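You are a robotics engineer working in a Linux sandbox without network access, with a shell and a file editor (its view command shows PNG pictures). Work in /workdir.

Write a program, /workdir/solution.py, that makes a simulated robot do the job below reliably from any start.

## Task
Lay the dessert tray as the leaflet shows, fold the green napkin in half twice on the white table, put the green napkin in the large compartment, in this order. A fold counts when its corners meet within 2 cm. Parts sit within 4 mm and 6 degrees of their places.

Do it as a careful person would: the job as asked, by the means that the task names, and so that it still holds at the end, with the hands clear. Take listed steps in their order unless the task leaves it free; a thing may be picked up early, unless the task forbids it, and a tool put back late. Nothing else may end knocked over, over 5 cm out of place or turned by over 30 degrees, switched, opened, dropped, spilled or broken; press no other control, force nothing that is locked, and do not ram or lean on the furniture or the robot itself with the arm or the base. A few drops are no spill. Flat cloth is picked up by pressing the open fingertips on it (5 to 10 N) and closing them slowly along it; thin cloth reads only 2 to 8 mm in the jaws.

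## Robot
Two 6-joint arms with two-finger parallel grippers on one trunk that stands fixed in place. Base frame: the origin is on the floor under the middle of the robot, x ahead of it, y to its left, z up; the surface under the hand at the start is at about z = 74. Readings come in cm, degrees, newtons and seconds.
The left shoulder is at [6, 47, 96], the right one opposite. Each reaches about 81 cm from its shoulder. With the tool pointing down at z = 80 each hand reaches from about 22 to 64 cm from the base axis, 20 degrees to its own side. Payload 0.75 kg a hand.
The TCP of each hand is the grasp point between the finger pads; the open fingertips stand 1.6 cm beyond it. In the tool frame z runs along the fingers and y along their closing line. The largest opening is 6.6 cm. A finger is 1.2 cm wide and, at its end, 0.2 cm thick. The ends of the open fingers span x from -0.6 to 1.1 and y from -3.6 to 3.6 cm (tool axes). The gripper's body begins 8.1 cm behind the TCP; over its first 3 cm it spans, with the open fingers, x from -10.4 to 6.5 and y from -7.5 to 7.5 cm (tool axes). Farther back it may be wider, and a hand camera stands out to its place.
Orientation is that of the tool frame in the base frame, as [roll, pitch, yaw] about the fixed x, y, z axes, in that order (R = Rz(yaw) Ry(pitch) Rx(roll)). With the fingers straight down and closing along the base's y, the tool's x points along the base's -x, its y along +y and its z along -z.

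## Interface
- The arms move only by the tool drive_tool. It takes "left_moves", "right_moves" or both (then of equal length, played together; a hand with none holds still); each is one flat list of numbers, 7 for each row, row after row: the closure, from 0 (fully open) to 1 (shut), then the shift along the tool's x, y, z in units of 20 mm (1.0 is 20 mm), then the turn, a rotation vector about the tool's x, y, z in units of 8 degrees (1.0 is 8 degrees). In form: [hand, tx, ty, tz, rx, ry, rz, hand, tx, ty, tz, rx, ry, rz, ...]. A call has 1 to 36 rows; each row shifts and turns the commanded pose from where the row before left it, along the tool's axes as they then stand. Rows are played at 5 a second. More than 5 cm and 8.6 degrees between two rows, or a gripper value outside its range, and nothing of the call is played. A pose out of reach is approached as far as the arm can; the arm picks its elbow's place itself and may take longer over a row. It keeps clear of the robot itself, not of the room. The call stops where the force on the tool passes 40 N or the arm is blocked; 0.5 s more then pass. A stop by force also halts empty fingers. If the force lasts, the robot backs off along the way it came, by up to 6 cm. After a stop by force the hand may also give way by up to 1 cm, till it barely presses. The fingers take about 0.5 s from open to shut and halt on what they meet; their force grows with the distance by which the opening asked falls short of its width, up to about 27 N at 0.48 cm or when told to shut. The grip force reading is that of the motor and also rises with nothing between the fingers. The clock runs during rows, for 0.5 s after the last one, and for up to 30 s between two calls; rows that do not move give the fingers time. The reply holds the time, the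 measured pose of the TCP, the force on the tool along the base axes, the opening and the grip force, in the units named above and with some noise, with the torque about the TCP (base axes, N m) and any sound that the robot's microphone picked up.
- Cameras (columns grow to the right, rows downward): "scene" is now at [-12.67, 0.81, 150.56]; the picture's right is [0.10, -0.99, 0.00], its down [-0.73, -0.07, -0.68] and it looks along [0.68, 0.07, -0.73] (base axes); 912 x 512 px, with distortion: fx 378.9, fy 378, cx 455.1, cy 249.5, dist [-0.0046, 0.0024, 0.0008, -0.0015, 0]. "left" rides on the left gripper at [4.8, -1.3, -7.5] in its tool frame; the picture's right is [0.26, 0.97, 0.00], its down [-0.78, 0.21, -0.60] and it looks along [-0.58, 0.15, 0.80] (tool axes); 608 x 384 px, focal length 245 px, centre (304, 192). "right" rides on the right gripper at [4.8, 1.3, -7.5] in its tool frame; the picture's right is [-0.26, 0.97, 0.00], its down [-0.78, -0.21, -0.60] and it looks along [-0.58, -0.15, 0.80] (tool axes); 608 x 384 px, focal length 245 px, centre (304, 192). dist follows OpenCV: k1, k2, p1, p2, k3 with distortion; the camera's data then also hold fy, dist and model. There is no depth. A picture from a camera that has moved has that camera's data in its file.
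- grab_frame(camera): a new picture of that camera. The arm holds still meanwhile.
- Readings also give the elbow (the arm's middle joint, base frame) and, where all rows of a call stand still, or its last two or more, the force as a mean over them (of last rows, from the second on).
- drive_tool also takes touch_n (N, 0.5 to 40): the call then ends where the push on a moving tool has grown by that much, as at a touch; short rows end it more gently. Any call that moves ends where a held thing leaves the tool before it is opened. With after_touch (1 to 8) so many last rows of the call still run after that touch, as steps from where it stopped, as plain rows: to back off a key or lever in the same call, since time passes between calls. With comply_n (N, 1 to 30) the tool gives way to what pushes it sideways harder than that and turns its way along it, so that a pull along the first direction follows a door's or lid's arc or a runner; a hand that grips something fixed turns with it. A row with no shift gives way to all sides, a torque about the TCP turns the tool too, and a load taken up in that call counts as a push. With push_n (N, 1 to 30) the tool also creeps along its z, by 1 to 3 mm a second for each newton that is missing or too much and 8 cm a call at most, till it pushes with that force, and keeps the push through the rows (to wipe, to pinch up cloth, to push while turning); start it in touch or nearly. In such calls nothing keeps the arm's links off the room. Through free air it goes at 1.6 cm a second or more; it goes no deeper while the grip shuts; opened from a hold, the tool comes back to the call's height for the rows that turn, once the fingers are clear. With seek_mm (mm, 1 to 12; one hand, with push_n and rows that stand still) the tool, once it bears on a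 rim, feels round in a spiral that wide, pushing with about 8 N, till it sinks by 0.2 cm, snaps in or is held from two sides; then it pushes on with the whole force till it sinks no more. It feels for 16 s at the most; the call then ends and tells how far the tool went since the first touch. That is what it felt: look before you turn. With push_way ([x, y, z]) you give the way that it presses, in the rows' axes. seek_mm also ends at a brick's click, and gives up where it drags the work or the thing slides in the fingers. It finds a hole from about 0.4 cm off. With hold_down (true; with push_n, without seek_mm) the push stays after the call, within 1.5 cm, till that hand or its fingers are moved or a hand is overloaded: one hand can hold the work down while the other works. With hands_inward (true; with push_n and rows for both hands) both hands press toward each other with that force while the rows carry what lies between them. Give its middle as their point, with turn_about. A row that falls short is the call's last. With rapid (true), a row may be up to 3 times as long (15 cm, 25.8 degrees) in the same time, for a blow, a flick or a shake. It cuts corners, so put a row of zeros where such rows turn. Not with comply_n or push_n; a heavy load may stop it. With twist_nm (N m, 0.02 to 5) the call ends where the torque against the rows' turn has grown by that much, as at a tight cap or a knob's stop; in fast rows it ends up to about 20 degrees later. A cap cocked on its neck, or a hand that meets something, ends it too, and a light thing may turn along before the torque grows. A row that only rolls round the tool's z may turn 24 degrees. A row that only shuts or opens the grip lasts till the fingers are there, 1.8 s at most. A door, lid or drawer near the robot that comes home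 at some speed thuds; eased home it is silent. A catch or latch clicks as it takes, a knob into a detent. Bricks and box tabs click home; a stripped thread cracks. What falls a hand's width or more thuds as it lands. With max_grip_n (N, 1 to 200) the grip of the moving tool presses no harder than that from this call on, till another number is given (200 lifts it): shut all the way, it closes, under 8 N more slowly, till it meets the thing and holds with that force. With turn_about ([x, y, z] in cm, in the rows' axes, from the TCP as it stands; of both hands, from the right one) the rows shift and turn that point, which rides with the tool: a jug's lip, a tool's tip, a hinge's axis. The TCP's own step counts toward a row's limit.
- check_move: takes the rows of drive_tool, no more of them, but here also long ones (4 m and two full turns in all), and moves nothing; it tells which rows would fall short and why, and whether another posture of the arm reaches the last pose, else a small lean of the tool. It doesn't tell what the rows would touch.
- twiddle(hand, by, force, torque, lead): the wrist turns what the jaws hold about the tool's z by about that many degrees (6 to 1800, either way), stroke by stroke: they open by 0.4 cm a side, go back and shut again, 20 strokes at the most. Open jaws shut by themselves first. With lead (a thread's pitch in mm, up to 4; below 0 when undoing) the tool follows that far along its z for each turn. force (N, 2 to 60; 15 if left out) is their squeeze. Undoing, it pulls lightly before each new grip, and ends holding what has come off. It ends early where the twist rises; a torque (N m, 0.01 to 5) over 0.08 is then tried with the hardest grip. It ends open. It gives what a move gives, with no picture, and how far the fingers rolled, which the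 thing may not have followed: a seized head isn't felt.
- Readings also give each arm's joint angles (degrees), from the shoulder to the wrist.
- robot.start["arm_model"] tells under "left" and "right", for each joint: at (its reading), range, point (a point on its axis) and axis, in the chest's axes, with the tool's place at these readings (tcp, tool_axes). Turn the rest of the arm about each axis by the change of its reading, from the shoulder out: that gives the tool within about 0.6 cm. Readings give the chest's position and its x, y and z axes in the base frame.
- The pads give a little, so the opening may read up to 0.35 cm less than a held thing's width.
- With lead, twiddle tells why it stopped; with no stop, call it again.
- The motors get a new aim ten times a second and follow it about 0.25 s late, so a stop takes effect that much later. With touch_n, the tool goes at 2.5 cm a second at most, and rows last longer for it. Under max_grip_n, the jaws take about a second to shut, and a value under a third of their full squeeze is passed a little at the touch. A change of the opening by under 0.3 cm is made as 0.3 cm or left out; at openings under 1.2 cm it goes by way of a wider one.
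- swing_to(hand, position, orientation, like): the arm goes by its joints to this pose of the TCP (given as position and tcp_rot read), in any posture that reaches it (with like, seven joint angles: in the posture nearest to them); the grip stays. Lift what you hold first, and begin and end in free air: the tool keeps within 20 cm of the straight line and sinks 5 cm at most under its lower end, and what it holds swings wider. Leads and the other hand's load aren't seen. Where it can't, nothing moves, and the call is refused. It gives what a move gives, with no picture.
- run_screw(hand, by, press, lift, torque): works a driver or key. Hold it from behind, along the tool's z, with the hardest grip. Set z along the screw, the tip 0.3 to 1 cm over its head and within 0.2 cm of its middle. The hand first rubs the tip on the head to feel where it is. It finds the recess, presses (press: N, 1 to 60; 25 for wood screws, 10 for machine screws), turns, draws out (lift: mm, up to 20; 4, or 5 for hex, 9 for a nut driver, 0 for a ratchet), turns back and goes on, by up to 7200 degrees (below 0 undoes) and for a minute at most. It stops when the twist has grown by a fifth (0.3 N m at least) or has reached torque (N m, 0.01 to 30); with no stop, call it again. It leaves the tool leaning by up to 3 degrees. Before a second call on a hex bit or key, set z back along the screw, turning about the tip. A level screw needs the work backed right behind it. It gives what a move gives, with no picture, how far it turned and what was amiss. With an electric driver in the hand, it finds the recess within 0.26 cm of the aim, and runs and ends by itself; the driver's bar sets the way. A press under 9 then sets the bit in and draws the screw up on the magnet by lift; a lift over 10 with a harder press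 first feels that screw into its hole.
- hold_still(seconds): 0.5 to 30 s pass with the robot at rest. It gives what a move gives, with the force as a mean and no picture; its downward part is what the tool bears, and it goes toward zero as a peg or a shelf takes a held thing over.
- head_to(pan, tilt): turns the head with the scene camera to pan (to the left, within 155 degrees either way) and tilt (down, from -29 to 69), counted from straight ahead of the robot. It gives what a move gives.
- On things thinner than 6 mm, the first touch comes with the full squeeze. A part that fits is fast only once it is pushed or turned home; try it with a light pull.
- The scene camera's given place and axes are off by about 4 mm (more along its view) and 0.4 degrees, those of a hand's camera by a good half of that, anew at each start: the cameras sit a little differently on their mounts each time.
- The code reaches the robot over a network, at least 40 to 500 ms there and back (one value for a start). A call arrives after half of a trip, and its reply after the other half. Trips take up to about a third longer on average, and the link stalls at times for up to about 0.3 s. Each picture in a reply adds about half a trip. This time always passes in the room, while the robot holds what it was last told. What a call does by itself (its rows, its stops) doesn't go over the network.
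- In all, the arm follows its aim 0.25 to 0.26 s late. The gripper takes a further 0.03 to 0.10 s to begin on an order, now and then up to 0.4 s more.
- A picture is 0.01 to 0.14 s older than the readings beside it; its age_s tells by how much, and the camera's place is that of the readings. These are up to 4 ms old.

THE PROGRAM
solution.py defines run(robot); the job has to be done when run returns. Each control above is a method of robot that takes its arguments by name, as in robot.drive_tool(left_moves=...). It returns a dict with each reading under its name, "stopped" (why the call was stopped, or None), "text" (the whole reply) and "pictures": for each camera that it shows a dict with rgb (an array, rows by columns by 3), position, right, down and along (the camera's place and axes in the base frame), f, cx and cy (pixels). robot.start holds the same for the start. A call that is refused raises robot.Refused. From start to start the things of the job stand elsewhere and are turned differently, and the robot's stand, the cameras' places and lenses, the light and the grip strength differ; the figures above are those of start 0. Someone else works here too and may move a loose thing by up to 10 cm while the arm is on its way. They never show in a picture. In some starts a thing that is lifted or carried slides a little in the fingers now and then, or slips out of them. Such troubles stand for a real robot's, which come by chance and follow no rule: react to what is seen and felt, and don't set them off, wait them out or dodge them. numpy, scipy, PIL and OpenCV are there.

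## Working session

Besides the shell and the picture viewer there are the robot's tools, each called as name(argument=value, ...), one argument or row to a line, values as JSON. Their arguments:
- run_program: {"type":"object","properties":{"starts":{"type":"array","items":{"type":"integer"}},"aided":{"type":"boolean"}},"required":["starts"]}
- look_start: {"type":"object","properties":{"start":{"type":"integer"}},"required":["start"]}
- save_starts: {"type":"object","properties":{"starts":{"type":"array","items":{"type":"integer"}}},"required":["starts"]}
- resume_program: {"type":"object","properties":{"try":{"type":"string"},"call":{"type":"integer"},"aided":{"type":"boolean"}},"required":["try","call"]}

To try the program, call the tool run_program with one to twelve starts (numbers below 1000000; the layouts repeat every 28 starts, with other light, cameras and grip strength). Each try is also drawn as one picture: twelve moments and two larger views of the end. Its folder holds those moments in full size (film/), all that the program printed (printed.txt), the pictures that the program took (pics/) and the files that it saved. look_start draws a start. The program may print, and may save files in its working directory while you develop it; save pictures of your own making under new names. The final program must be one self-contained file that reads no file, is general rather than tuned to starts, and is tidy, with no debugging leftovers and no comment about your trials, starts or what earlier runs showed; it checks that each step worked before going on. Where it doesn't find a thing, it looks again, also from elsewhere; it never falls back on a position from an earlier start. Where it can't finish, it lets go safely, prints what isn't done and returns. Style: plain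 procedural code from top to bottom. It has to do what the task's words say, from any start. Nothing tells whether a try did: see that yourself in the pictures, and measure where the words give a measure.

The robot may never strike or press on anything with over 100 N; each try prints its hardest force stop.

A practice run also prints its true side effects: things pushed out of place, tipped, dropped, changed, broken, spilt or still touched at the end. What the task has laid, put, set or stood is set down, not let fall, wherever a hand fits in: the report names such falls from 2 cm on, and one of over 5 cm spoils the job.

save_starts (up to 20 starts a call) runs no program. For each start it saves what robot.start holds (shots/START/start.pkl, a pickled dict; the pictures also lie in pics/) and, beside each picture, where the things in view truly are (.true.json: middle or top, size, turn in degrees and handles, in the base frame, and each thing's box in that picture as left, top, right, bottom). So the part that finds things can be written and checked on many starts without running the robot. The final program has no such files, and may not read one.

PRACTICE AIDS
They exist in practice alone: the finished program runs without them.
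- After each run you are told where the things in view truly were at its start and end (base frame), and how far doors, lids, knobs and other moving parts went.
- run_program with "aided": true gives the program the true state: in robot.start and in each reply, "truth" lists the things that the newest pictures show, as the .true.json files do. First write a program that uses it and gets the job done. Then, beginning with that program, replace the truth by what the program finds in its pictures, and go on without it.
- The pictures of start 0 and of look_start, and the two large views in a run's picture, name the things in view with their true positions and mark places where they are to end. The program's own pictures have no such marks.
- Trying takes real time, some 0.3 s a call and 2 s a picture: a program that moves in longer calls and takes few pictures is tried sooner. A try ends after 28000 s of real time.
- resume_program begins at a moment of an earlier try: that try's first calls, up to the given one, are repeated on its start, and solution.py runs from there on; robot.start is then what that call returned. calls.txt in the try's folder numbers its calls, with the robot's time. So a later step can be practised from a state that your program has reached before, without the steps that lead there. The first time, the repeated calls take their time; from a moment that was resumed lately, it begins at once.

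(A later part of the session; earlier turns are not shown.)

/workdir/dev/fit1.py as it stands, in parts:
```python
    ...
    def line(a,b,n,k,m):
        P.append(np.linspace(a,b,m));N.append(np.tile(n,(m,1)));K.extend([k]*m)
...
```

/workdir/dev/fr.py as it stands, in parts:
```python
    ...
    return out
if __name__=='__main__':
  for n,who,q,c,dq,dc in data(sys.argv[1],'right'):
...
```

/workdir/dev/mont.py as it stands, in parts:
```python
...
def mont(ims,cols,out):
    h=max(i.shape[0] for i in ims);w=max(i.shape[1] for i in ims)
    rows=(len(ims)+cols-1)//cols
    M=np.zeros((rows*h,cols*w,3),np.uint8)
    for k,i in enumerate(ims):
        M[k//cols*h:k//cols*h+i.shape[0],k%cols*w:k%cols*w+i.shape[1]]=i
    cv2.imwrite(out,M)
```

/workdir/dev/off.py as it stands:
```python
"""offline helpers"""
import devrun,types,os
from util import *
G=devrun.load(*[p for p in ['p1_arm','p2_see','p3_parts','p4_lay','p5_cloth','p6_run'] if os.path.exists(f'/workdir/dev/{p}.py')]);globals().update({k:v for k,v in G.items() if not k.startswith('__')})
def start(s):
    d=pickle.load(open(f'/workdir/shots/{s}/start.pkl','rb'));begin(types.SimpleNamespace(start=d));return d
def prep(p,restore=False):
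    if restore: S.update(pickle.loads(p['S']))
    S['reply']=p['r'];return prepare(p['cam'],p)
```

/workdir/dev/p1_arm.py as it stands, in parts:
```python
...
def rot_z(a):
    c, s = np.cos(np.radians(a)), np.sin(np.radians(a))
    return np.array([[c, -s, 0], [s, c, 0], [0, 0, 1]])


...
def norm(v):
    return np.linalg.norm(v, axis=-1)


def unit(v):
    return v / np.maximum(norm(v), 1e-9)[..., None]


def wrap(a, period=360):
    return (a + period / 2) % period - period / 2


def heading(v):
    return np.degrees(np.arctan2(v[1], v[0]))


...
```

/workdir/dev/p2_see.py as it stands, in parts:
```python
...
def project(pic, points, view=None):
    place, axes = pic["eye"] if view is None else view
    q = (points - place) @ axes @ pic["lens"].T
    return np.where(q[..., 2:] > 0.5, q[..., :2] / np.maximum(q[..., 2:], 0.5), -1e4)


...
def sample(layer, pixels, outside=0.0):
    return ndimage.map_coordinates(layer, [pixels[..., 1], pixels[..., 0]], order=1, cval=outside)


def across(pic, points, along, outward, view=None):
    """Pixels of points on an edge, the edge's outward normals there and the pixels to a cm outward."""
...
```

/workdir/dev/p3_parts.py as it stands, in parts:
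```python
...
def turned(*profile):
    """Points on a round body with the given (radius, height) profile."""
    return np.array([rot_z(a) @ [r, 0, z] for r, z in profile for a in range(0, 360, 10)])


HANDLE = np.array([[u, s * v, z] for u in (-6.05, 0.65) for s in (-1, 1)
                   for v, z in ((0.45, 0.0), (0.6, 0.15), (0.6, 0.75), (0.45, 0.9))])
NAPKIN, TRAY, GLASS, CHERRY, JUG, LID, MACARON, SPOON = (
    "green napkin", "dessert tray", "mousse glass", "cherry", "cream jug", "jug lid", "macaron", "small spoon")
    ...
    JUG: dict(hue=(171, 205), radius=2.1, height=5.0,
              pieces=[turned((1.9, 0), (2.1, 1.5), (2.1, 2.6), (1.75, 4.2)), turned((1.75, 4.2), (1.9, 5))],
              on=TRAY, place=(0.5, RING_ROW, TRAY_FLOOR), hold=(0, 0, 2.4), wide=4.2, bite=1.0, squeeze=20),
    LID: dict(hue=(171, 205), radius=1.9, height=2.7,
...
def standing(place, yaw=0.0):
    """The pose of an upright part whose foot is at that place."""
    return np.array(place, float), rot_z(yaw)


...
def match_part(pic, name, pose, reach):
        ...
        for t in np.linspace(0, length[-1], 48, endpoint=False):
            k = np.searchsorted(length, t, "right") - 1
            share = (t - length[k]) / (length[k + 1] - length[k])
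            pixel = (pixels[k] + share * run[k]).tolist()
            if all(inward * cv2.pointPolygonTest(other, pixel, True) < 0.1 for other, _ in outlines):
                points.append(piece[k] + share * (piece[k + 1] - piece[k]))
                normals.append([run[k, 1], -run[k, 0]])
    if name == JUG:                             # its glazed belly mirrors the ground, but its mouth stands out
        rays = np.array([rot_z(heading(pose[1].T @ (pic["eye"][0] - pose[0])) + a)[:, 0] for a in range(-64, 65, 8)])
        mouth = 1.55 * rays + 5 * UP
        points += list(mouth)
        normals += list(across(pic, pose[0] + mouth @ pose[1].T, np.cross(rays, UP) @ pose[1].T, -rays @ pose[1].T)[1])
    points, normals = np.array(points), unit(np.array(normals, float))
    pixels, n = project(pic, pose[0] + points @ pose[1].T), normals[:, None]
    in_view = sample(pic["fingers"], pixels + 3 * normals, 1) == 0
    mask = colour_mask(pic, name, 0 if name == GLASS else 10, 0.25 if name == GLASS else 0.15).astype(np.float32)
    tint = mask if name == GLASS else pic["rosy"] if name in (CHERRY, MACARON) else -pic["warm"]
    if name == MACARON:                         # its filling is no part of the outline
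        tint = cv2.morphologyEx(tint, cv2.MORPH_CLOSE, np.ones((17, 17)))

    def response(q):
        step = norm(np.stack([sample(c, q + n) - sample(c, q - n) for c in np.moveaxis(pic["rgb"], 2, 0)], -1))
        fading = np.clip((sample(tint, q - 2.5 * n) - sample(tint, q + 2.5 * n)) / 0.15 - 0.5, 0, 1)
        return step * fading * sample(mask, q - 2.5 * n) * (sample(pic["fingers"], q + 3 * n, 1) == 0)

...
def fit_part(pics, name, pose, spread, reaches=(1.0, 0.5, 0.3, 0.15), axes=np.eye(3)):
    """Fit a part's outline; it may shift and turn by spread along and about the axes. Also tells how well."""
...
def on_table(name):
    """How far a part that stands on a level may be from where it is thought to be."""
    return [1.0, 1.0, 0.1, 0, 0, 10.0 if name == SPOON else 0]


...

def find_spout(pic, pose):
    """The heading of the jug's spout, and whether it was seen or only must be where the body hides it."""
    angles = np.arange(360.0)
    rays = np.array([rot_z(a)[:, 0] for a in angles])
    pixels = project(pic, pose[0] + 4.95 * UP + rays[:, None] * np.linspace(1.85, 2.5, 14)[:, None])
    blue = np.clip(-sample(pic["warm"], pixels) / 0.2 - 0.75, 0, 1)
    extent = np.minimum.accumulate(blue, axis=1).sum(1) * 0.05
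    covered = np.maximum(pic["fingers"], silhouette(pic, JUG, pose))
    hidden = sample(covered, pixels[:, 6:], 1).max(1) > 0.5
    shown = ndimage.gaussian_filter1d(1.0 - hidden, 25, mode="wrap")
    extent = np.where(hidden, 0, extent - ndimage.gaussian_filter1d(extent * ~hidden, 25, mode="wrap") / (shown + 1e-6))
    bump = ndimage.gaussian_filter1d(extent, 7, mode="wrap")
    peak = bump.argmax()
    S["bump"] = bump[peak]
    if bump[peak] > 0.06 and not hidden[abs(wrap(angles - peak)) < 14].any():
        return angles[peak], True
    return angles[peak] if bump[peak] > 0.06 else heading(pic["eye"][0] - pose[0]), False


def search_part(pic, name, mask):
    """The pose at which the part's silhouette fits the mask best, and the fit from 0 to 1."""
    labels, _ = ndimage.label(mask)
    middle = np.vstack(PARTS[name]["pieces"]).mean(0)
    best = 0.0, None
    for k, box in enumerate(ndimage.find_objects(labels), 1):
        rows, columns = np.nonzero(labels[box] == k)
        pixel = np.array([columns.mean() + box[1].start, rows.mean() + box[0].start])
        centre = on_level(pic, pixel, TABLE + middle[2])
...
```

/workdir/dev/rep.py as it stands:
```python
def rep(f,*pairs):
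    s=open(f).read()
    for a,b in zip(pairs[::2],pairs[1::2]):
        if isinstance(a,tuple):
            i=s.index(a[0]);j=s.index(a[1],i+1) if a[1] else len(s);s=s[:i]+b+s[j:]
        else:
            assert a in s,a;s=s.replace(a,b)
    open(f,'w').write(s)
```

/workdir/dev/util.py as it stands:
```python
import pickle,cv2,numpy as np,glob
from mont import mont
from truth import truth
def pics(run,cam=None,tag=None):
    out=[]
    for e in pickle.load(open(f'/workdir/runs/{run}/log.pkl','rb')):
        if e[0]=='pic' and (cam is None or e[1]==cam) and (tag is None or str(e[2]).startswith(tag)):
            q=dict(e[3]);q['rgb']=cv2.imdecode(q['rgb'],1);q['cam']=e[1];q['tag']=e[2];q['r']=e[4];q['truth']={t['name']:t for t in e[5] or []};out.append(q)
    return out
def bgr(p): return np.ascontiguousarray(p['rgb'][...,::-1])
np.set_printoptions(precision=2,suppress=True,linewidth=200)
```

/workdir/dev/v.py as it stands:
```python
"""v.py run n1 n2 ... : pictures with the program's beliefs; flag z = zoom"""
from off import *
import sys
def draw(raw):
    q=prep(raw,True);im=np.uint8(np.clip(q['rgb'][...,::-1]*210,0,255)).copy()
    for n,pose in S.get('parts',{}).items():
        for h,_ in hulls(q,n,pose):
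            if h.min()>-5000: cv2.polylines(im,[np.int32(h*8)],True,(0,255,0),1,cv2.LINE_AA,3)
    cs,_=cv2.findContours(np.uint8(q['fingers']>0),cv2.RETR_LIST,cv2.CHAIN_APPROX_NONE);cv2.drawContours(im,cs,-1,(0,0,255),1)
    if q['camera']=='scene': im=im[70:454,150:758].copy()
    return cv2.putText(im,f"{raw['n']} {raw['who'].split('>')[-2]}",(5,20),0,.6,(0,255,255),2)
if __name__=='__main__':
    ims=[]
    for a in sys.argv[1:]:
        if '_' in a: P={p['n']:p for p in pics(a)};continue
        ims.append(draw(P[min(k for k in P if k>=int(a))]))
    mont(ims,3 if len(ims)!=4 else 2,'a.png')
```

```bash
cd /workdir/dev; grep -e sits -e PLAN ../runs/010_start{19,25,27}/out.txt -h | cut -c1-130
```

```text
28 PLAN mousse glass right (40, np.int64(45), 0) [ 48.02 -27.13  74.6 ]
200 PLAN mousse glass right (40, np.int64(45), 0) [ 48.2  -27.67  74.6 ]
356 sits mousse glass [ 0.24 -0.18  0.41] tilt 1.94 yaw 179.41 fit 0.49 2
356 PLAN mousse glass right (0, np.int64(255), 0) [ 48.62 -27.53  74.6 ]
362 PLAN mousse glass right (0, np.int64(255), 0) [ 48.62 -27.53  74.6 ]
368 PLAN mousse glass right (0, np.int64(255), 0) [ 48.62 -27.53  74.6 ]
372 PLAN mousse glass right (0, np.int64(285), 0) [ 48.62 -27.53  74.6 ]
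376 PLAN mousse glass right (0, np.int64(255), 0) [ 48.62 -27.53  74.6 ]
380 PLAN mousse glass right (0, np.int64(30), 0) [ 48.62 -27.53  74.6 ]
384 PLAN mousse glass right (0, np.int64(255), 0) [ 48.62 -27.53  74.6 ]
390 PLAN mousse glass right (0, np.int64(255), 0) [ 48.62 -27.53  74.6 ]
396 PLAN cherry right (50, np.int64(60), 0) [39. -5. 74.]
431 PLAN cherry right (0, np.int64(240), 0) [ 49.39 -27.98  80.1 ]
487 sits cherry [ 0.12  0.   -0.11] tilt 2.06 yaw -165.0 fit 0.79 2
487 PLAN cream jug right (10, np.int64(345), 0) [ 41.12 -27.61  74.6 ]
491 PLAN cream jug right (-10, np.int64(0), 0) [ 41.12 -27.61  74.6 ]
495 PLAN cream jug right (-10, np.int64(0), 0) [ 41.12 -27.61  74.6 ]
536 sits cream jug [-0.02  0.13 -0.13] tilt 3.7 yaw 10.39 fit 0.76 2
536 PLAN cream jug right (0, np.int64(330), 0) [ 41.12 -27.61  74.6 ]
571 sits cream jug [-0.16  0.16 -0.1 ] tilt 5.0 yaw 3.39 fit 0.78 2
571 PLAN cream jug right (0, np.int64(345), 0) [ 41.12 -27.61  74.6 ]
644 sits cream jug [-0.03  0.15 -0.13] tilt 4.89 yaw 14.21 fit 0.84 2
644 PLAN cream jug right (0, np.int64(330), 0) [ 41.11 -27.58  74.6 ]
648 PLAN cream jug right (0, np.int64(345), 0) [ 41.11 -27.58  74.6 ]
684 sits cream jug [-0.21  0.07 -0.09] tilt 5.12 yaw 5.21 fit 0.79 2
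684 PLAN cream jug right (0, np.int64(345), 0) [ 41.11 -27.58  74.6 ]
724 sits cream jug [ 0.04  0.23 -0.14] tilt 4.39 yaw 6.21 fit 0.81 2
724 PLAN cream jug right (0, np.int64(345), 0) [ 41.11 -27.58  74.6 ]
760 sits cream jug [-0.09  0.15 -0.12] tilt 4.71 yaw 5.21 fit 0.8 2
760 PLAN cream jug right (0, np.int64(345), 0) [ 41.11 -27.58  74.6 ]
818 sits cream jug [ 0.03  0.02 -0.13] tilt 5.13 yaw 1.41 fit 0.8 2
818 PLAN jug lid right (10, np.int64(60), 0) [ 41.08 -27.45  78.8 ]
854 sits jug lid [ 0.06 -0.11  0.08] tilt 0.73 yaw 45.0 fit 0.9 2
854 PLAN macaron right (30, np.int64(60), 0) [ 34.15 -27.53  74.6 ]
892 sits macaron [ 0.07  0.02 -0.1 ] tilt 2.67 yaw 104.97 fit 0.98 2
892 PLAN small spoon right (0, np.int64(180), 0) [ 41.48 -20.98  74.6 ]
935 sits small spoon [ 0.01  0.06 -0.06] tilt 0.31 yaw -2.25 fit 0.88 2
28 PLAN mousse glass right (20, np.int64(45), 0) [ 61.65 -27.11  74.6 ]
71 sits mousse glass [-0.04 -0.08 -0.05] tilt 0.88 yaw 165.0 fit 0.95 2
71 PLAN cherry right (30, np.int64(30), 0) [ 61.61 -27.19  80.1 ]
111 sits cherry [ 0.03  0.03 -0.17] tilt 2.37 yaw 149.98 fit 0.84 2
111 PLAN cream jug left (10, np.int64(345), 0) [35. -1. 74.]
116 PLAN cream jug left (10, np.int64(0), 0) [35. -1. 74.]
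147 PLAN cream jug right (0, np.int64(345), 0) [ 54.17 -26.5   74.6 ]
183 sits cream jug [-0.12  0.14 -0.19] tilt 4.57 yaw 2.64 fit 0.79 2
183 PLAN jug lid left (30, np.int64(330), 0) [35. -5. 74.]
216 PLAN jug lid right (0, np.int64(255), 0) [ 54.05 -26.36  78.8 ]
253 sits jug lid [0.07 0.02 0.01] tilt 0.48 yaw 90.0 fit 0.84 2
253 PLAN macaron right (0, np.int64(45), 0) [ 47.3  -25.94  74.6 ]
290 sits macaron [-0.12  0.01 -0.07] tilt 2.94 yaw -60.04 fit 0.92 2
290 PLAN small spoon right (20, np.int64(0), 0) [41.2 -9.  74. ]
323 PLAN small spoon right (10, np.int64(180), 0) [ 55.2  -20.08  74.6 ]
378 sits small spoon [-0.51 -0.02  0.11] tilt 0.39 yaw -0.86 fit 0.71 2
378 PLAN small spoon right (10, np.int64(180), 0) [ 55.2  -20.08  74.6 ]
421 sits small spoon [-0.55  0.11  0.07] tilt 1.04 yaw -1.02 fit 0.81 2
421 PLAN small spoon right (10, np.int64(180), 0) [ 55.2  -20.08  74.6 ]
458 sits small spoon [-0.63  0.07  0.12] tilt 2.24 yaw -0.38 fit 0.77 2
458 PLAN small spoon right (10, np.int64(180), 0) [ 55.2  -20.08  74.6 ]
500 sits small spoon [-0.46  0.07  0.1 ] tilt 1.69 yaw -0.71 fit 0.77 2
500 PLAN small spoon right (10, np.int64(180), 0) [ 55.2  -20.08  74.6 ]
542 sits small spoon [-0.56  0.02  0.09] tilt 1.2 yaw -1.0 fit 0.7 2
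542 PLAN small spoon right (10, np.int64(180), 0) [ 55.2  -20.08  74.6 ]
591 sits small spoon [-0.63  0.08  0.14] tilt 1.76 yaw -0.0 fit 0.74 2
591 PLAN small spoon right (10, np.int64(180), 0) [ 55.2  -20.08  74.6 ]
635 sits small spoon [-0.47 -0.01  0.06] tilt 0.58 yaw -1.37 fit 0.74 2
635 PLAN small spoon right (10, np.int64(180), 0) [ 55.2  -20.08  74.6 ]
691 sits small spoon [-0.58  0.13  0.05] tilt 0.13 yaw -1.62 fit 0.69 2
691 PLAN small spoon right (10, np.int64(180), 0) [ 55.2  -20.08  74.6 ]
729 sits small spoon [-0.46  0.09  0.06] tilt 0.83 yaw -0.82 fit 0.76 2
28 PLAN mousse glass right (0, np.int64(285), 0) [ 40.54 -33.47  74.6 ]
61 sits mousse glass [-0.05  0.   -0.05] tilt 0.28 yaw -165.0 fit 0.87 2
61 PLAN cherry right (30, np.int64(45), 0) [ 40.49 -33.47  80.1 ]
97 sits cherry [ 0.13 -0.12 -0.08] tilt 1.92 yaw -15.01 fit 0.77 2
97 PLAN cream jug right (0, np.int64(0), 0) [ 40.15 -40.96  74.6 ]
101 PLAN cream jug right (0, np.int64(0), 0) [ 40.15 -40.96  74.6 ]
105 PLAN cream jug right (0, np.int64(0), 0) [ 40.15 -40.96  74.6 ]
111 PLAN cream jug right (0, np.int64(15), 0) [ 40.15 -40.96  74.6 ]
115 PLAN cream jug right (0, np.int64(0), 0) [ 40.15 -40.96  74.6 ]
119 PLAN cream jug right (0, np.int64(0), 0) [ 40.15 -40.96  74.6 ]
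126 PLAN cream jug right (0, np.int64(345), 0) [ 40.15 -40.96  74.6 ]
130 PLAN cream jug right (0, np.int64(0), 0) [ 40.15 -40.96  74.6 ]
138 PLAN cream jug right (0, np.int64(345), 0) [ 40.15 -40.96  74.6 ]
142 PLAN cream jug right (0, np.int64(0), 0) [ 40.15 -40.96  74.6 ]
149 PLAN jug lid right (-20, np.int64(225), 0) [ 39.55 -23.84  78.2 ]
181 PLAN jug lid right (0, np.int64(135), 0) [ 39.55 -23.84  78.2 ]
214 PLAN jug lid right (0, np.int64(135), 0) [ 39.55 -23.84  78.2 ]
250 PLAN jug lid right (0, np.int64(135), 0) [ 39.55 -23.84  78.2 ]
285 PLAN jug lid right (0, np.int64(135), 0) [ 39.55 -23.84  78.2 ]
323 PLAN jug lid right (0, np.int64(135), 0) [ 39.55 -23.84  78.2 ]
354 PLAN jug lid right (0, np.int64(135), 0) [ 39.55 -23.84  78.2 ]
386 PLAN jug lid right (0, np.int64(135), 0) [ 39.55 -23.84  78.2 ]
420 PLAN jug lid right (0, np.int64(135), 0) [ 39.55 -23.84  78.2 ]
455 PLAN jug lid right (0, np.int64(135), 0) [ 39.55 -23.84  78.2 ]
491 PLAN macaron right (50, np.int64(45), 0) [ 39.79 -47.86  74.6 ]
526 sits macaron [-0.15  0.38 -0.12] tilt 5.03 yaw -15.11 fit 1.0 2
526 PLAN macaron right (0, np.int64(180), 0) [ 39.79 -47.86  74.6 ]
560 sits macaron [ 0.07 -0.04 -0.16] tilt 2.03 yaw 0.02 fit 1.0 2
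560 PLAN small spoon right (10, np.int64(0), 8) [ 33.71 -40.13  74.6 ]
609 sits small spoon [ 0.19  0.33 -0.19] tilt 1.39 yaw 0.96 fit 0.79 2
609 PLAN small spoon right (20, np.int64(180), 0) [ 33.71 -40.13  74.6 ]
662 sits small spoon [ 0.07 -0.18 -0.28] tilt 0.26 yaw 1.55 fit 0.73 2
```

```bash
cd /workdir/dev; awk '$1>=421 && $1<=458' ../runs/010_start25/out.txt | cut -c1-130; python tr.py spoon 010_start25 2>&1 | awk '$1>=415 && $1<=460' | head -20; cat tr.py; python v.py 010_start25 424 430 437 442 447 455
```

```text
421 matches 85 55 [ 0.06  0.12 -0.03]
421 sits small spoon [-0.55  0.11  0.07] tilt 1.04 yaw -1.02 fit 0.81 2
421 cost 7.76
421 PLAN small spoon right (10, np.int64(180), 0) [ 55.2  -20.08  74.6 ]
424 locate small spoon [ 0.34 -0.11 -0.01] 0.85
429 locate small spoon [-0.03  0.01  0.  ] 0.85
434 locate small spoon [ 0.03  0.01 -0.03] 0.83
434 grasp off [ 0.1  -0.03  0.1 ]
436 width 1.12
441 matches 22 12 [ 0.21  0.04 -0.04]
441 held [-0.04  0.09  0.01] [ 0.   -0.01  0.27] 0.74
441 put [0.08 0.08 2.04] [-0.09  0.23  0.04]
443 matches 18 12 [ 0.19  0.06 -0.01]
443 held [-0.   -0.    0.01] [ 0.   -0.   -0.06] 0.7
443 put [-0.1   0.01  1.48] [-0.2   0.51  0.02]
449 matches 20 17 [0.19 0.02 0.06]
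449 held [-0.   -0.01  0.01] [ 0.   -0.03 -0.03] 0.7
449 put [ 0.13 -0.06  0.81] [ 0.03 -0.67  0.29]
452 down [-0.08  0.03 -0.03]
456 matches 55 39 [0.18 0.07 0.01]
456 locate small spoon [-0.36  0.04 -0.01] 0.83
458 matches 92 60 [ 0.06  0.08 -0.01]
458 sits small spoon [-0.63  0.07  0.12] tilt 2.24 yaw -0.38 fit 0.77 2
458 cost 7.73
458 PLAN small spoon right (10, np.int64(180), 0) [ 55.2  -20.08  74.6 ]
from off import *
import sys
for run in sys.argv[2:]:
  last=None
  for raw in pics(run):
    t=raw['truth'].get(sys.argv[1])
    if t:
      v=(t['centre'],t['yaw'],t.get('tilt'))
      if v!=last: print(run,raw['n'],raw['who'][-30:],*v);last=v
```

View /workdir/dev/a.png

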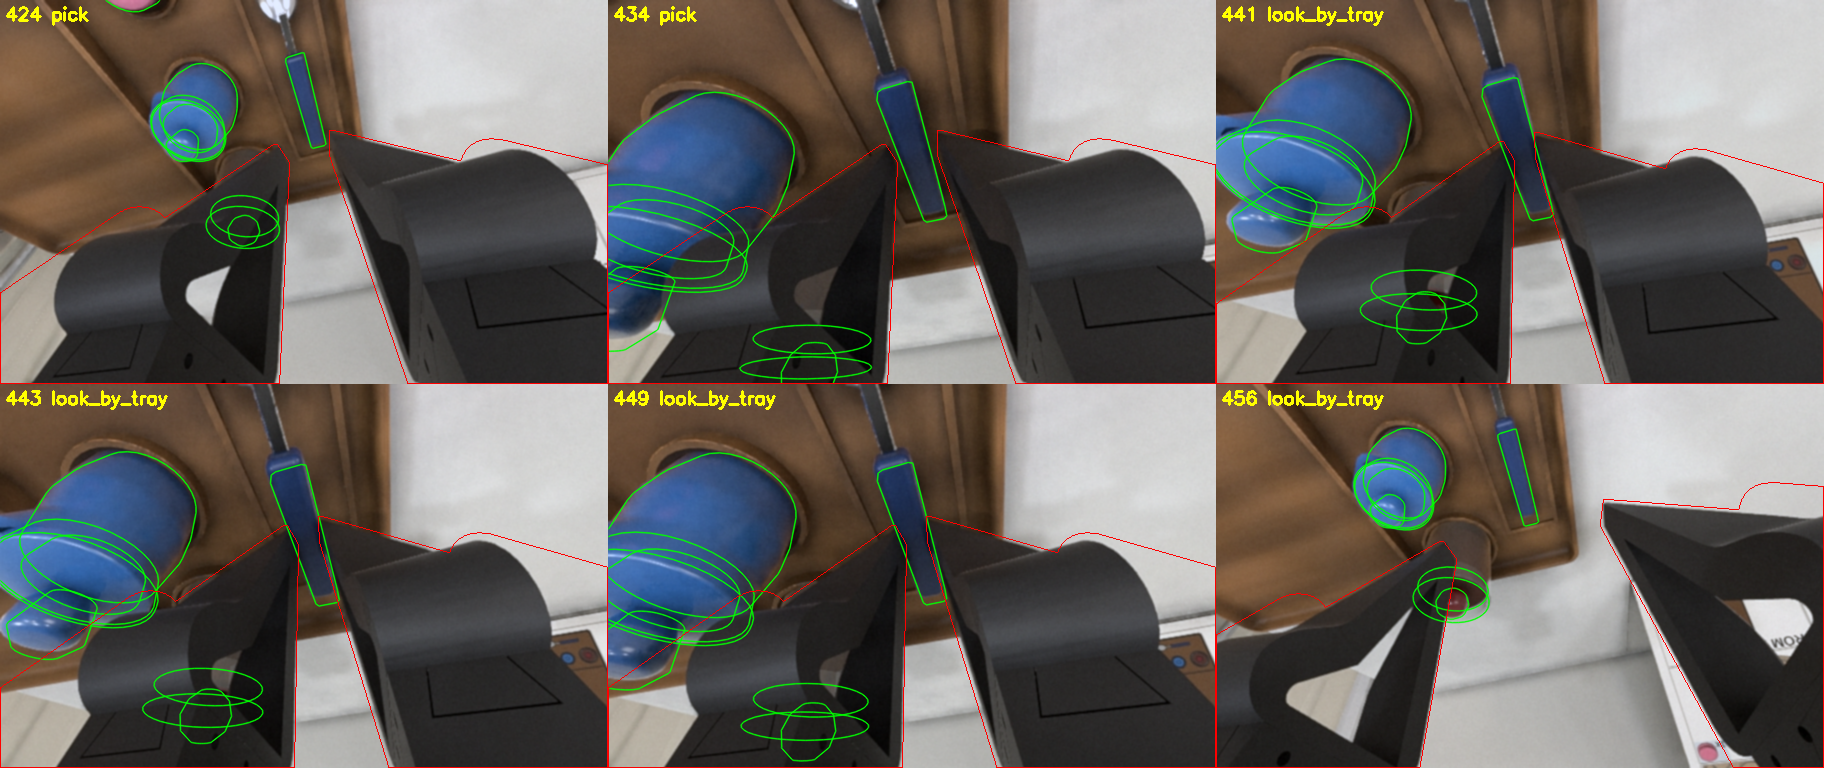

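```bash
cd /workdir/dev; awk '$1>=97 && $1<=149' ../runs/010_start27/out.txt | grep spout | tr '\n' ';'; cat > zj.py <<'E'
from off import *
import sys
def crop(raw,name,size=300,half=4.5):
    q=prep(raw,True);t=raw['truth'][name];c=np.array(t['centre'])
    px=project(q,c[None])[0];r=half*q['lens'][0,0]/((c-q['eye'][0])@q['eye'][1][:,2])
    M=np.array([[size/2/r,0,size/2-px[0]*size/2/r],[0,size/2/r,size/2-px[1]*size/2/r]])
    im=cv2.warpAffine(bgr(raw),M,(size,size),flags=cv2.INTER_CUBIC)
    return cv2.putText(im,f"{raw['n']} {t['yaw']}",(5,20),0,.6,(0,255,255),2),q,M
if __name__=='__main__':
    ims=[]
    for a in sys.argv[2:]:
        if '_' in a: P={p['n']:p for p in pics(a)};continue
        ims.append(crop(P[min(k for k in P if k>=int(a))],[n for n in PARTS if n.endswith(sys.argv[1])][0])[0])
    mont(ims,6,'a.png')
E
python zj.py jug 010_start27 100 104 108 110 114 118 122 125 129 133 010_start4 208 212 010_start19 490 494 498 502 507 515 520 528 534 536 555 560
```

```text
100 spout 152.34 False;104 spout 136.0 True;114 spout 172.58 False;118 spout 134.0 True;122 spout 133.0 True;125 spout 154.0 True;129 spout 136.0 True;133 spout 134.0 True;137 spout 154.0 True;141 spout 133.0 True;145 spout 133.0 True;148 spout 152.0 True;
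```

View /workdir/dev/a.png

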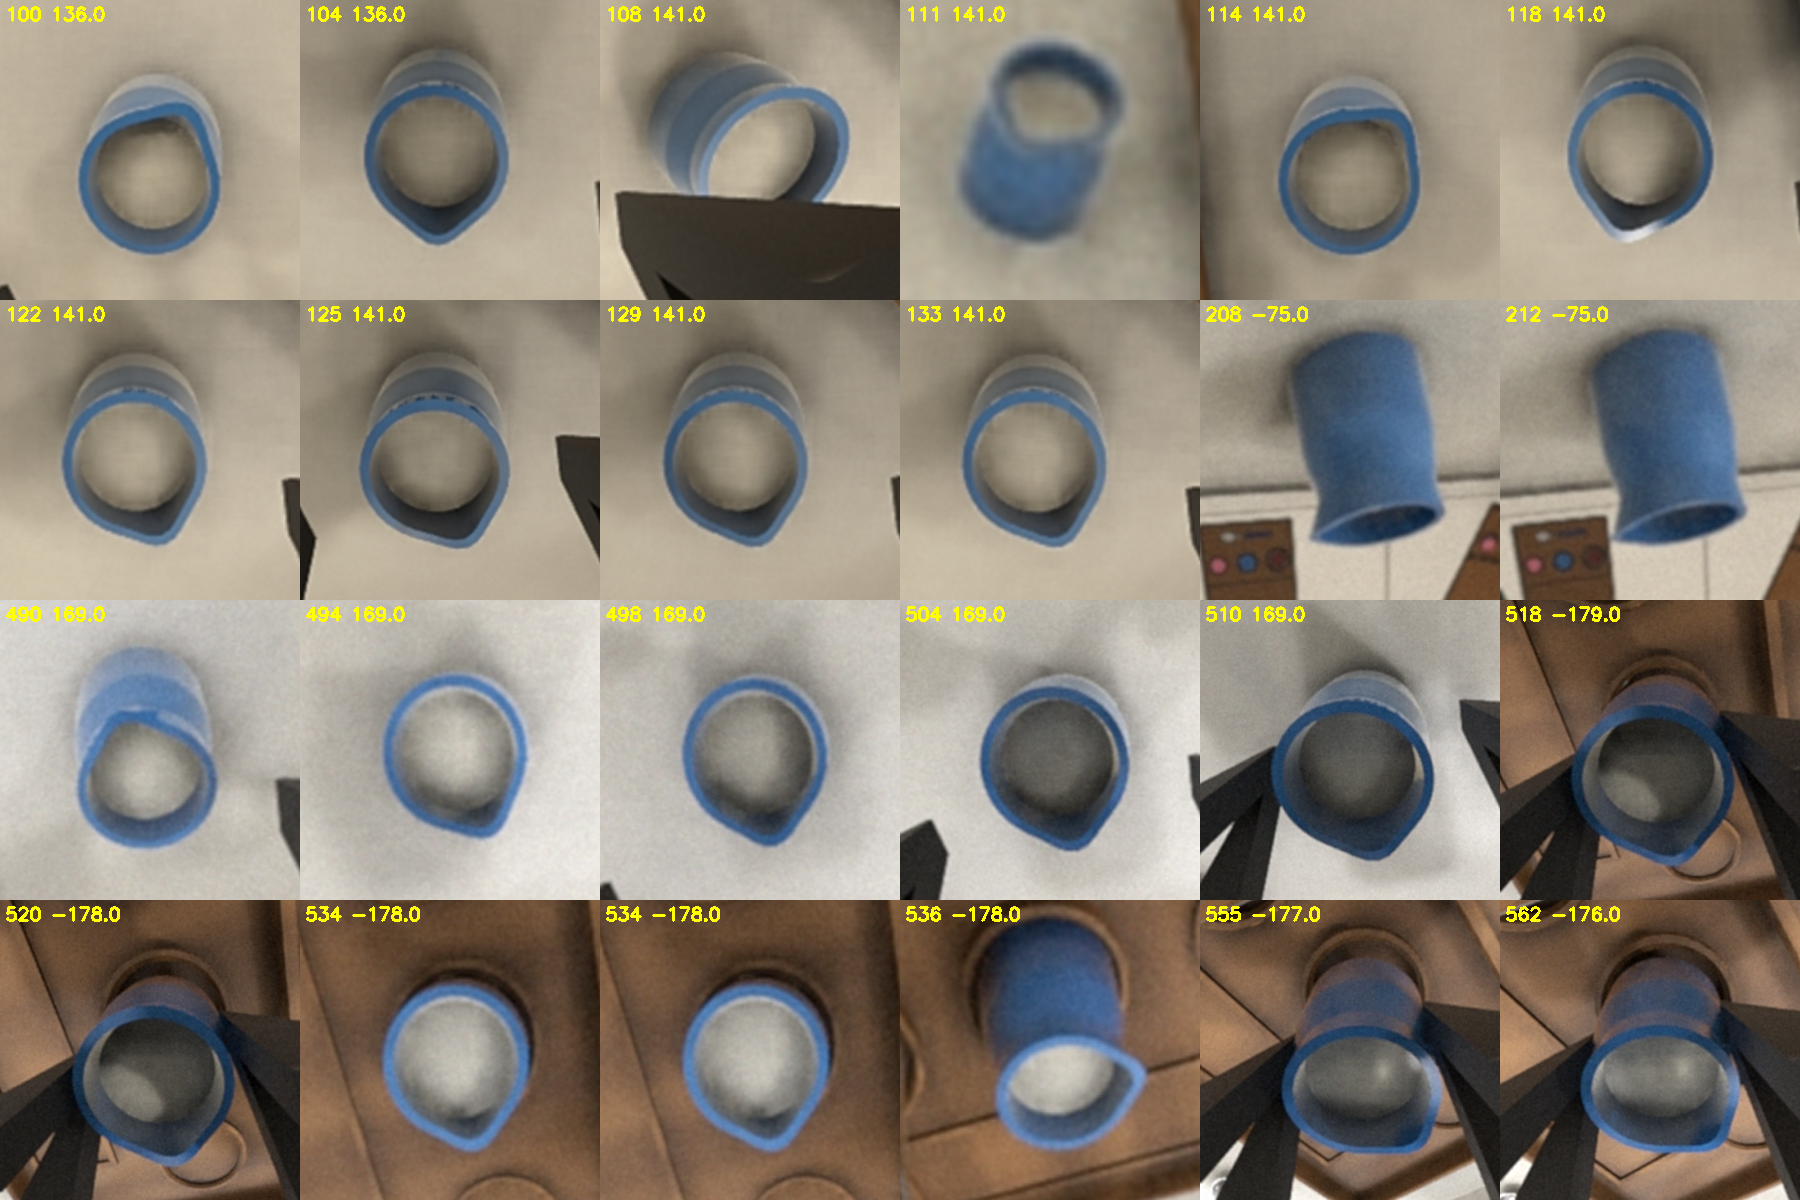

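```bash
cd /workdir/dev; cat > t14.py <<'E'
from off import *
ims=[]
for run,ns in (('010_start27',(104,129,114)),('010_start19',(494,504,534))):
    P={p['n']:p for p in pics(run)}
    for n in ns:
        raw=P[n];q=prep(raw,True);t=raw['truth'][JUG]
        pose=standing(np.array(t['centre'])-[0,0,2.5],t['yaw'])
        A=np.arange(-180,180,2.);rs=np.arange(1.1,2.9,.01)
        for it in range(3):
            pts=pose[0]+5*UP+np.array([pose[1]@rot_z(a)[:,0] for a in A])[:,None]*rs[:,None]
            b=-sample(q['warm'],project(q,pts));mid=np.array([ (rs*(x>x.max()-.25)).sum()/(x>x.max()-.25).sum() for x in b])
            k=abs(A)>60;c=np.linalg.lstsq(np.c_[np.cos(np.radians(A)),np.sin(np.radians(A)),A*0+1][k],mid[k],rcond=None)[0]
            pose=pose[0]+pose[1]@at(c,0),pose[1]
        print(n,(pose[0]-t['centre'])@pose[1],c[2],(mid-c[2])[(abs(A)<=48)&(A%6==0)])
        px=project(q,pts).astype(np.float32);ims.append(cv2.resize(cv2.remap(bgr(raw),px[...,0].T.copy(),px[...,1].T.copy(),cv2.INTER_CUBIC),(540,360)))
        for r in (1.55,1.9,2.4): cv2.line(ims[-1],(0,int((r-1.1)*200)),(540,int((r-1.1)*200)),(0,255,255))
mont(ims,3,'a.png')
E
python t14.py
```

```text
104 [-0.43 -0.35 -2.5 ] 1.7131249467006227 [-0.01 -0.02 -0.01 -0.05 -0.03 -0.03  0.01  0.11  0.16  0.32  0.25  0.16  0.1   0.05  0.03  0.01  0.  ]
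129 [-0.42 -0.27 -2.5 ] 1.727059887000625 [-0.01 -0.    0.    0.03  0.08  0.13  0.23  0.29  0.35  0.33  0.24  0.16  0.09  0.05  0.03  0.02  0.01]
114 [-0.24 -0.23 -2.5 ] 1.7384818288137025 [ 0.    0.    0.02  0.05  0.09  0.17  0.25  0.32  0.36  0.33  0.25  0.17  0.08  0.03  0.    0.   -0.02]
494 [ 0.09  0.3  -2.5 ] 1.7341650836589633 [ 0.    0.02  0.03  0.06  0.08  0.16  0.25  0.32  0.35  0.29  0.21  0.13  0.07  0.03  0.01 -0.   -0.01]
504 [ 0.09  0.32 -2.5 ] 1.7209019246997135 [-0.    0.01  0.02  0.04  0.08  0.14  0.23  0.31  0.34  0.3   0.22  0.14  0.07  0.03  0.   -0.01 -0.02]
534 [ 0.19  0.25 -2.5 ] 1.7571756647699799 [ 0.01  0.01  0.01  0.04  0.09  0.17  0.25  0.32  0.34  0.3   0.23  0.14  0.07  0.04  0.01 -0.   -0.02]
```

View /workdir/dev/a.png

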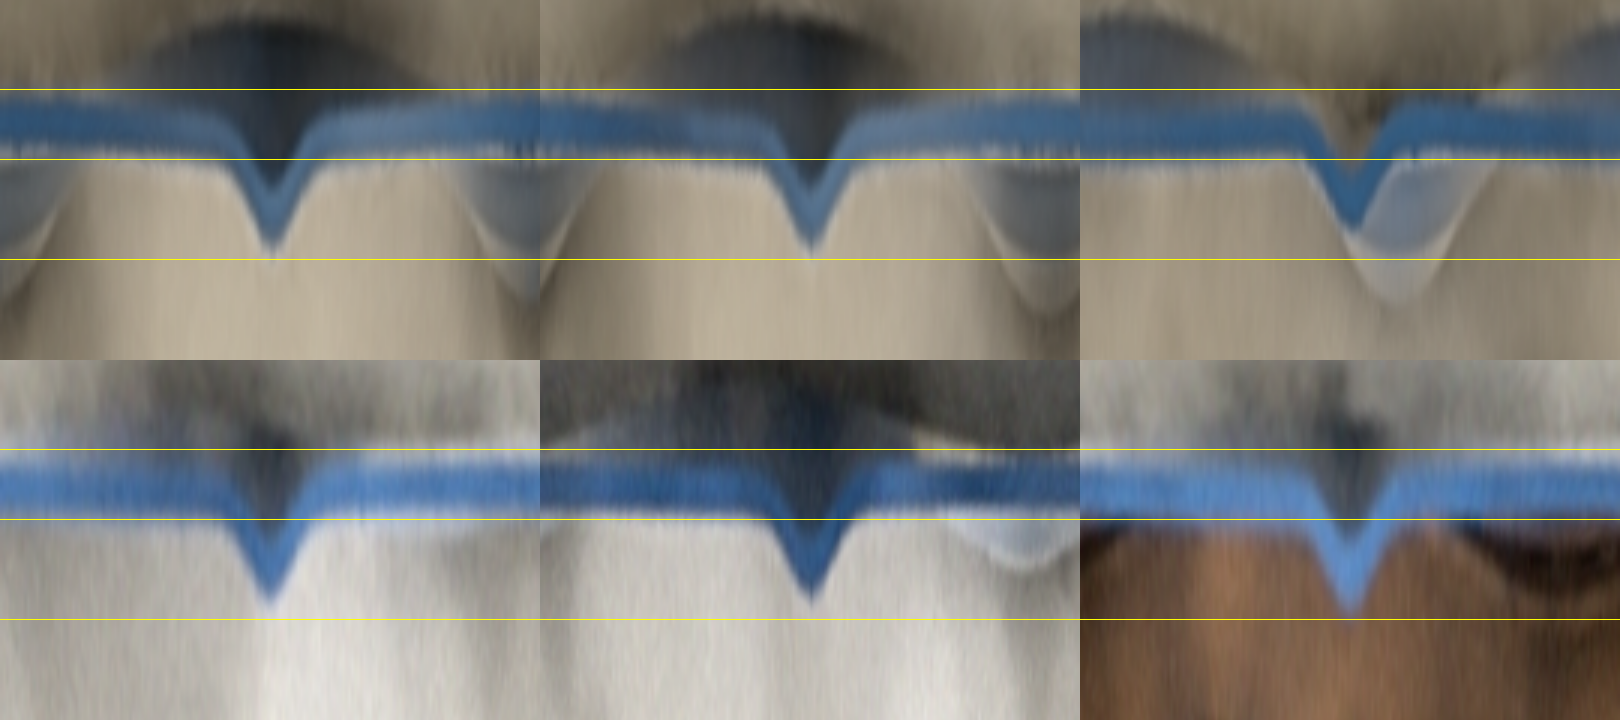

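```bash
cd /workdir/dev; cat > e.py <<'E'
from rep import rep
rep('p3_parts.py',
'''HANDLE = np.array''','''def lip(radius, angles, spout=0.4):
    """Points on the jug's lip, which is drawn out to a spout toward its x."""
    return np.array([rot_z(a) @ [radius + spout * np.exp(-(wrap(a) / 19.5) ** 2), 0, 5] for a in angles])


HANDLE = np.array''',
'''(1.75, 4.2)), turned((1.75, 4.2), (1.9, 5))],''','''(1.75, 4.2)),
                      np.vstack([turned((1.75, 4.2)), lip(1.9, range(0, 360, 6))])],''',
('''        rays = np.array([rot_z(heading(pose[1].T''','''    points, normals = np.array(points), unit'''),
'''        angles = heading(pose[1].T @ (pic["eye"][0] - pose[0])) + np.arange(-70, 71, 7)
        mouth, along = lip(1.58, angles), unit(lip(1.58, angles + 1) - lip(1.58, angles - 1)) @ pose[1].T
        points += list(mouth)
        normals += list(across(pic, pose[0] + mouth @ pose[1].T, along, np.cross(UP, along))[1])
''',
('def find_spout','def search_part'),
'''def find_spout(pic, pose):
    """The jug's pose, turned to where its blue lip leaves the circle; None if that is not clearly seen."""
    angles = np.arange(-20, 21, 4)

    def band(spout):
        points = np.array([lip(radius, angles, spout) for radius in (1.45, 1.74, 2.03)])
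        pixels = project(pic, pose[0] + np.array([points @ (pose[1] @ rot_z(a)).T for a in range(360)]))
        blue = np.where(sample(pic["fingers"], pixels, 1) > 0, np.nan, np.clip(-sample(pic["warm"], pixels), 0, 0.7))
        return 2 * blue[:, 1] - blue[:, 0] - blue[:, 2]

    gain = np.nan_to_num(band(0.4) - band(0)).mean(1)
    note("gain", gain.max())
    return (pose[0], pose[1] @ rot_z(gain.argmax())) if gain.max() > 0.12 else None


''',
'10.0 if name == SPOON else 0]','10.0 if name in (JUG, SPOON) else 0]',
'''        return step * fading * sample(mask, q - 2.5 * n) * (sample''','''        fading *= sample(mask, q - 2.5 * n) * (1 - 0.8 * (name == SPOON) * sample(mask, q + 3.5 * n))
        return step * fading * (sample''')
E
python e.py; cat > t15.py <<'E'
from off import *
import glob,sys
C=[];G['note']=lambda *a:C.append(a[1])
E=[]
for run in sorted(glob.glob('../runs/0[01][08]_*')):
    run=run.split('/')[-1];o=[];k=0
    for raw in pics(run):
        if raw['cam']=='scene' and 'survey' in raw['who'] or not('pick' in raw['who'] or 'sits' in raw['who'] or 'held' in raw['who'] or raw['cam']=='scene'): continue
        t=raw['truth'][JUG];l=raw['truth'][LID];c=np.array(t['centre'])
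        if t['tilt'] or norm(c[:2]-l['centre'][:2])<2: continue
        S.update(pickle.loads(raw['S']));S['reply']=raw['r']
        if raw['cam']!='scene' and norm(tcp(raw['cam'])[0]-c)>20: continue
        q=prep(raw,True)
        if sample(q['fingers'],project(q,c[None]+2.5*UP),1)[0]>0: continue
        pose,f0=fit_part([q],JUG,standing(c-2.5*UP,t['yaw']+np.random.uniform(0,360)),on_table(JUG))
        p2=find_spout(q,pose);v=q['eye'][0]-c-2.5*UP;el=np.degrees(np.arcsin(v[2]/norm(v)))
        if p2 is None: o.append(f"{raw['n']}{raw['cam'][0]}:none({C[-1]:.2f},el{el:.0f})");continue
        p3,f=fit_part([q],JUG,p2,on_table(JUG),(.3,.15));e=wrap(heading(p3[1][:,0])-t['yaw']);e0=wrap(heading(p2[1][:,0])-t['yaw'])
        E.append((e,e0,raw['cam']=='scene'))
        o.append(f"{e:.0f}" if abs(e)<3.5 else f"{raw['n']}{raw['cam'][0]}:{e0:.0f}>{e:.0f}({C[-1]:.2f},el{el:.0f},f{f:.1f})")
    print(run,*o)
E=np.array(E);print(np.median(abs(E[E[:,2]==0]),0))
E
time python t15.py
```

```text
008_start0 51r:none(0.04,el19) 53r:none(0.09,el16) 56r:-16>-17(0.12,el14,f0.3) 58r:none(0.08,el14) 60r:none(0.04,el15) 63r:none(0.06,el13) 65r:26>27(0.14,el13,f0.2) 67r:none(0.08,el13) 69r:none(0.09,el15) 71r:none(0.07,el15) 73r:none(0.04,el15) 75r:none(0.06,el16) 78r:none(0.04,el14) 80r:none(0.04,el15) 83r:none(0.03,el14) 86r:115>115(0.16,el22,f0.7) 89r:-126>-127(0.22,el34,f0.1) -2 -1 -0 124r:none(0.00,el49) 1 2 1 -0
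008_start10 2 -1 -1 -1 -1 -1
008_start19 32r:none(0.00,el43) 0 -2 -1 -2 -1 -1 -1 -2 -1 1 1 0 -1 -0 -1 1 0 -0 -1 -0 -0 0 0
008_start3 1 -1 -1 -0 140s:none(0.09,el47) -0 -2 -3 -2 -2 -2 183s:-19>-20(0.15,el46,f0.9)
008_start5 32r:none(-0.21,el38) 38r:none(0.04,el28) 43r:-136>-139(0.76,el21,f0.7) 1 1 0 1 111l:52>55(0.20,el34,f0.8) 113l:none(0.00,el35) 0 -1 125r:none(0.06,el34) 134r:none(0.02,el34)
008_start7 32r:-9>-6(0.17,el21,f0.7) 38r:-29>-29(0.17,el15,f0.4) 41r:none(0.09,el8) 45r:5>6(0.14,el21,f0.7) 48r:-11>-11(0.18,el15,f0.4) 51r:-29>-29(0.17,el8,f0.6) 84s:none(0.04,el43) 115l:-7>-10(0.26,el34,f1.0) 121l:51>51(0.19,el19,f0.6) 124l:67>67(0.23,el13,f0.7) -1 -1 1 -1 0 1 0 -0 1 1 0 0 -0 1 1 1 1 -1
010_start10 47l:-74>-74(0.14,el13,f0.2) 49l:-130>-129(0.24,el12,f0.6) 54l:-133>-133(0.25,el11,f0.6) 2 -1 -1 -1 173r:none(0.10,el46) -0 -0 1
010_start19 200s:none(0.04,el48) 362s:none(0.04,el48) 368s:none(0.03,el48) 390s:none(0.04,el48) 396s:none(0.04,el48) 420r:none(0.02,el3) -1 1 -3 -1 -1 -0 -2 -2 -3 -3 0 -1 -1 -2 -1 -1 -1 -1 -1 -0 -1 -0 642r:none(-0.13,el71) 644r:none(-0.10,el48) -0 -0 0 -1 0 1 0 -1 -3 -1 0 -1 -1 -0 -3 1 1 -0 -1 1 -0 -0 -3 1 0 -1 -1 -1 -0 -1 -0
010_start25 0 -0 121l:none(-0.38,el52) 127l:none(-0.05,el35) 134l:none(0.02,el36) -0 -0 -0 0 -2
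010_start27 -1 1 108r:none(0.00,el57) 111s:none(0.03,el51) -2 -0 0 -0 -0 -0 0 0 -0 -0
010_start4 163s:none(0.10,el43) 208r:-36>-36(0.18,el17,f0.7) 212r:none(0.08,el17) 220s:none(0.08,el43)
010_start7 0 -2 102l:-7>-8(0.31,el34,f0.9) -2 112s:none(0.03,el43) -1 121l:-66>-66(0.20,el16,f0.7) 127l:67>68(0.24,el9,f0.7) -3 -0 -1 -0 -0 213l:83>83(0.45,el15,f0.6) 224l:8>10(0.74,el15,f0.8) 1 1 3 -0 -0 1 2 -0 2 308r:-100>-103(0.20,el6,f0.7) 323r:none(0.09,el33) 325r:-132>-132(0.23,el18,f0.5)
[0.85 1.02 0.  ]
real	0m31.895s
user	0m31.443s
sys	0m0.604s
```

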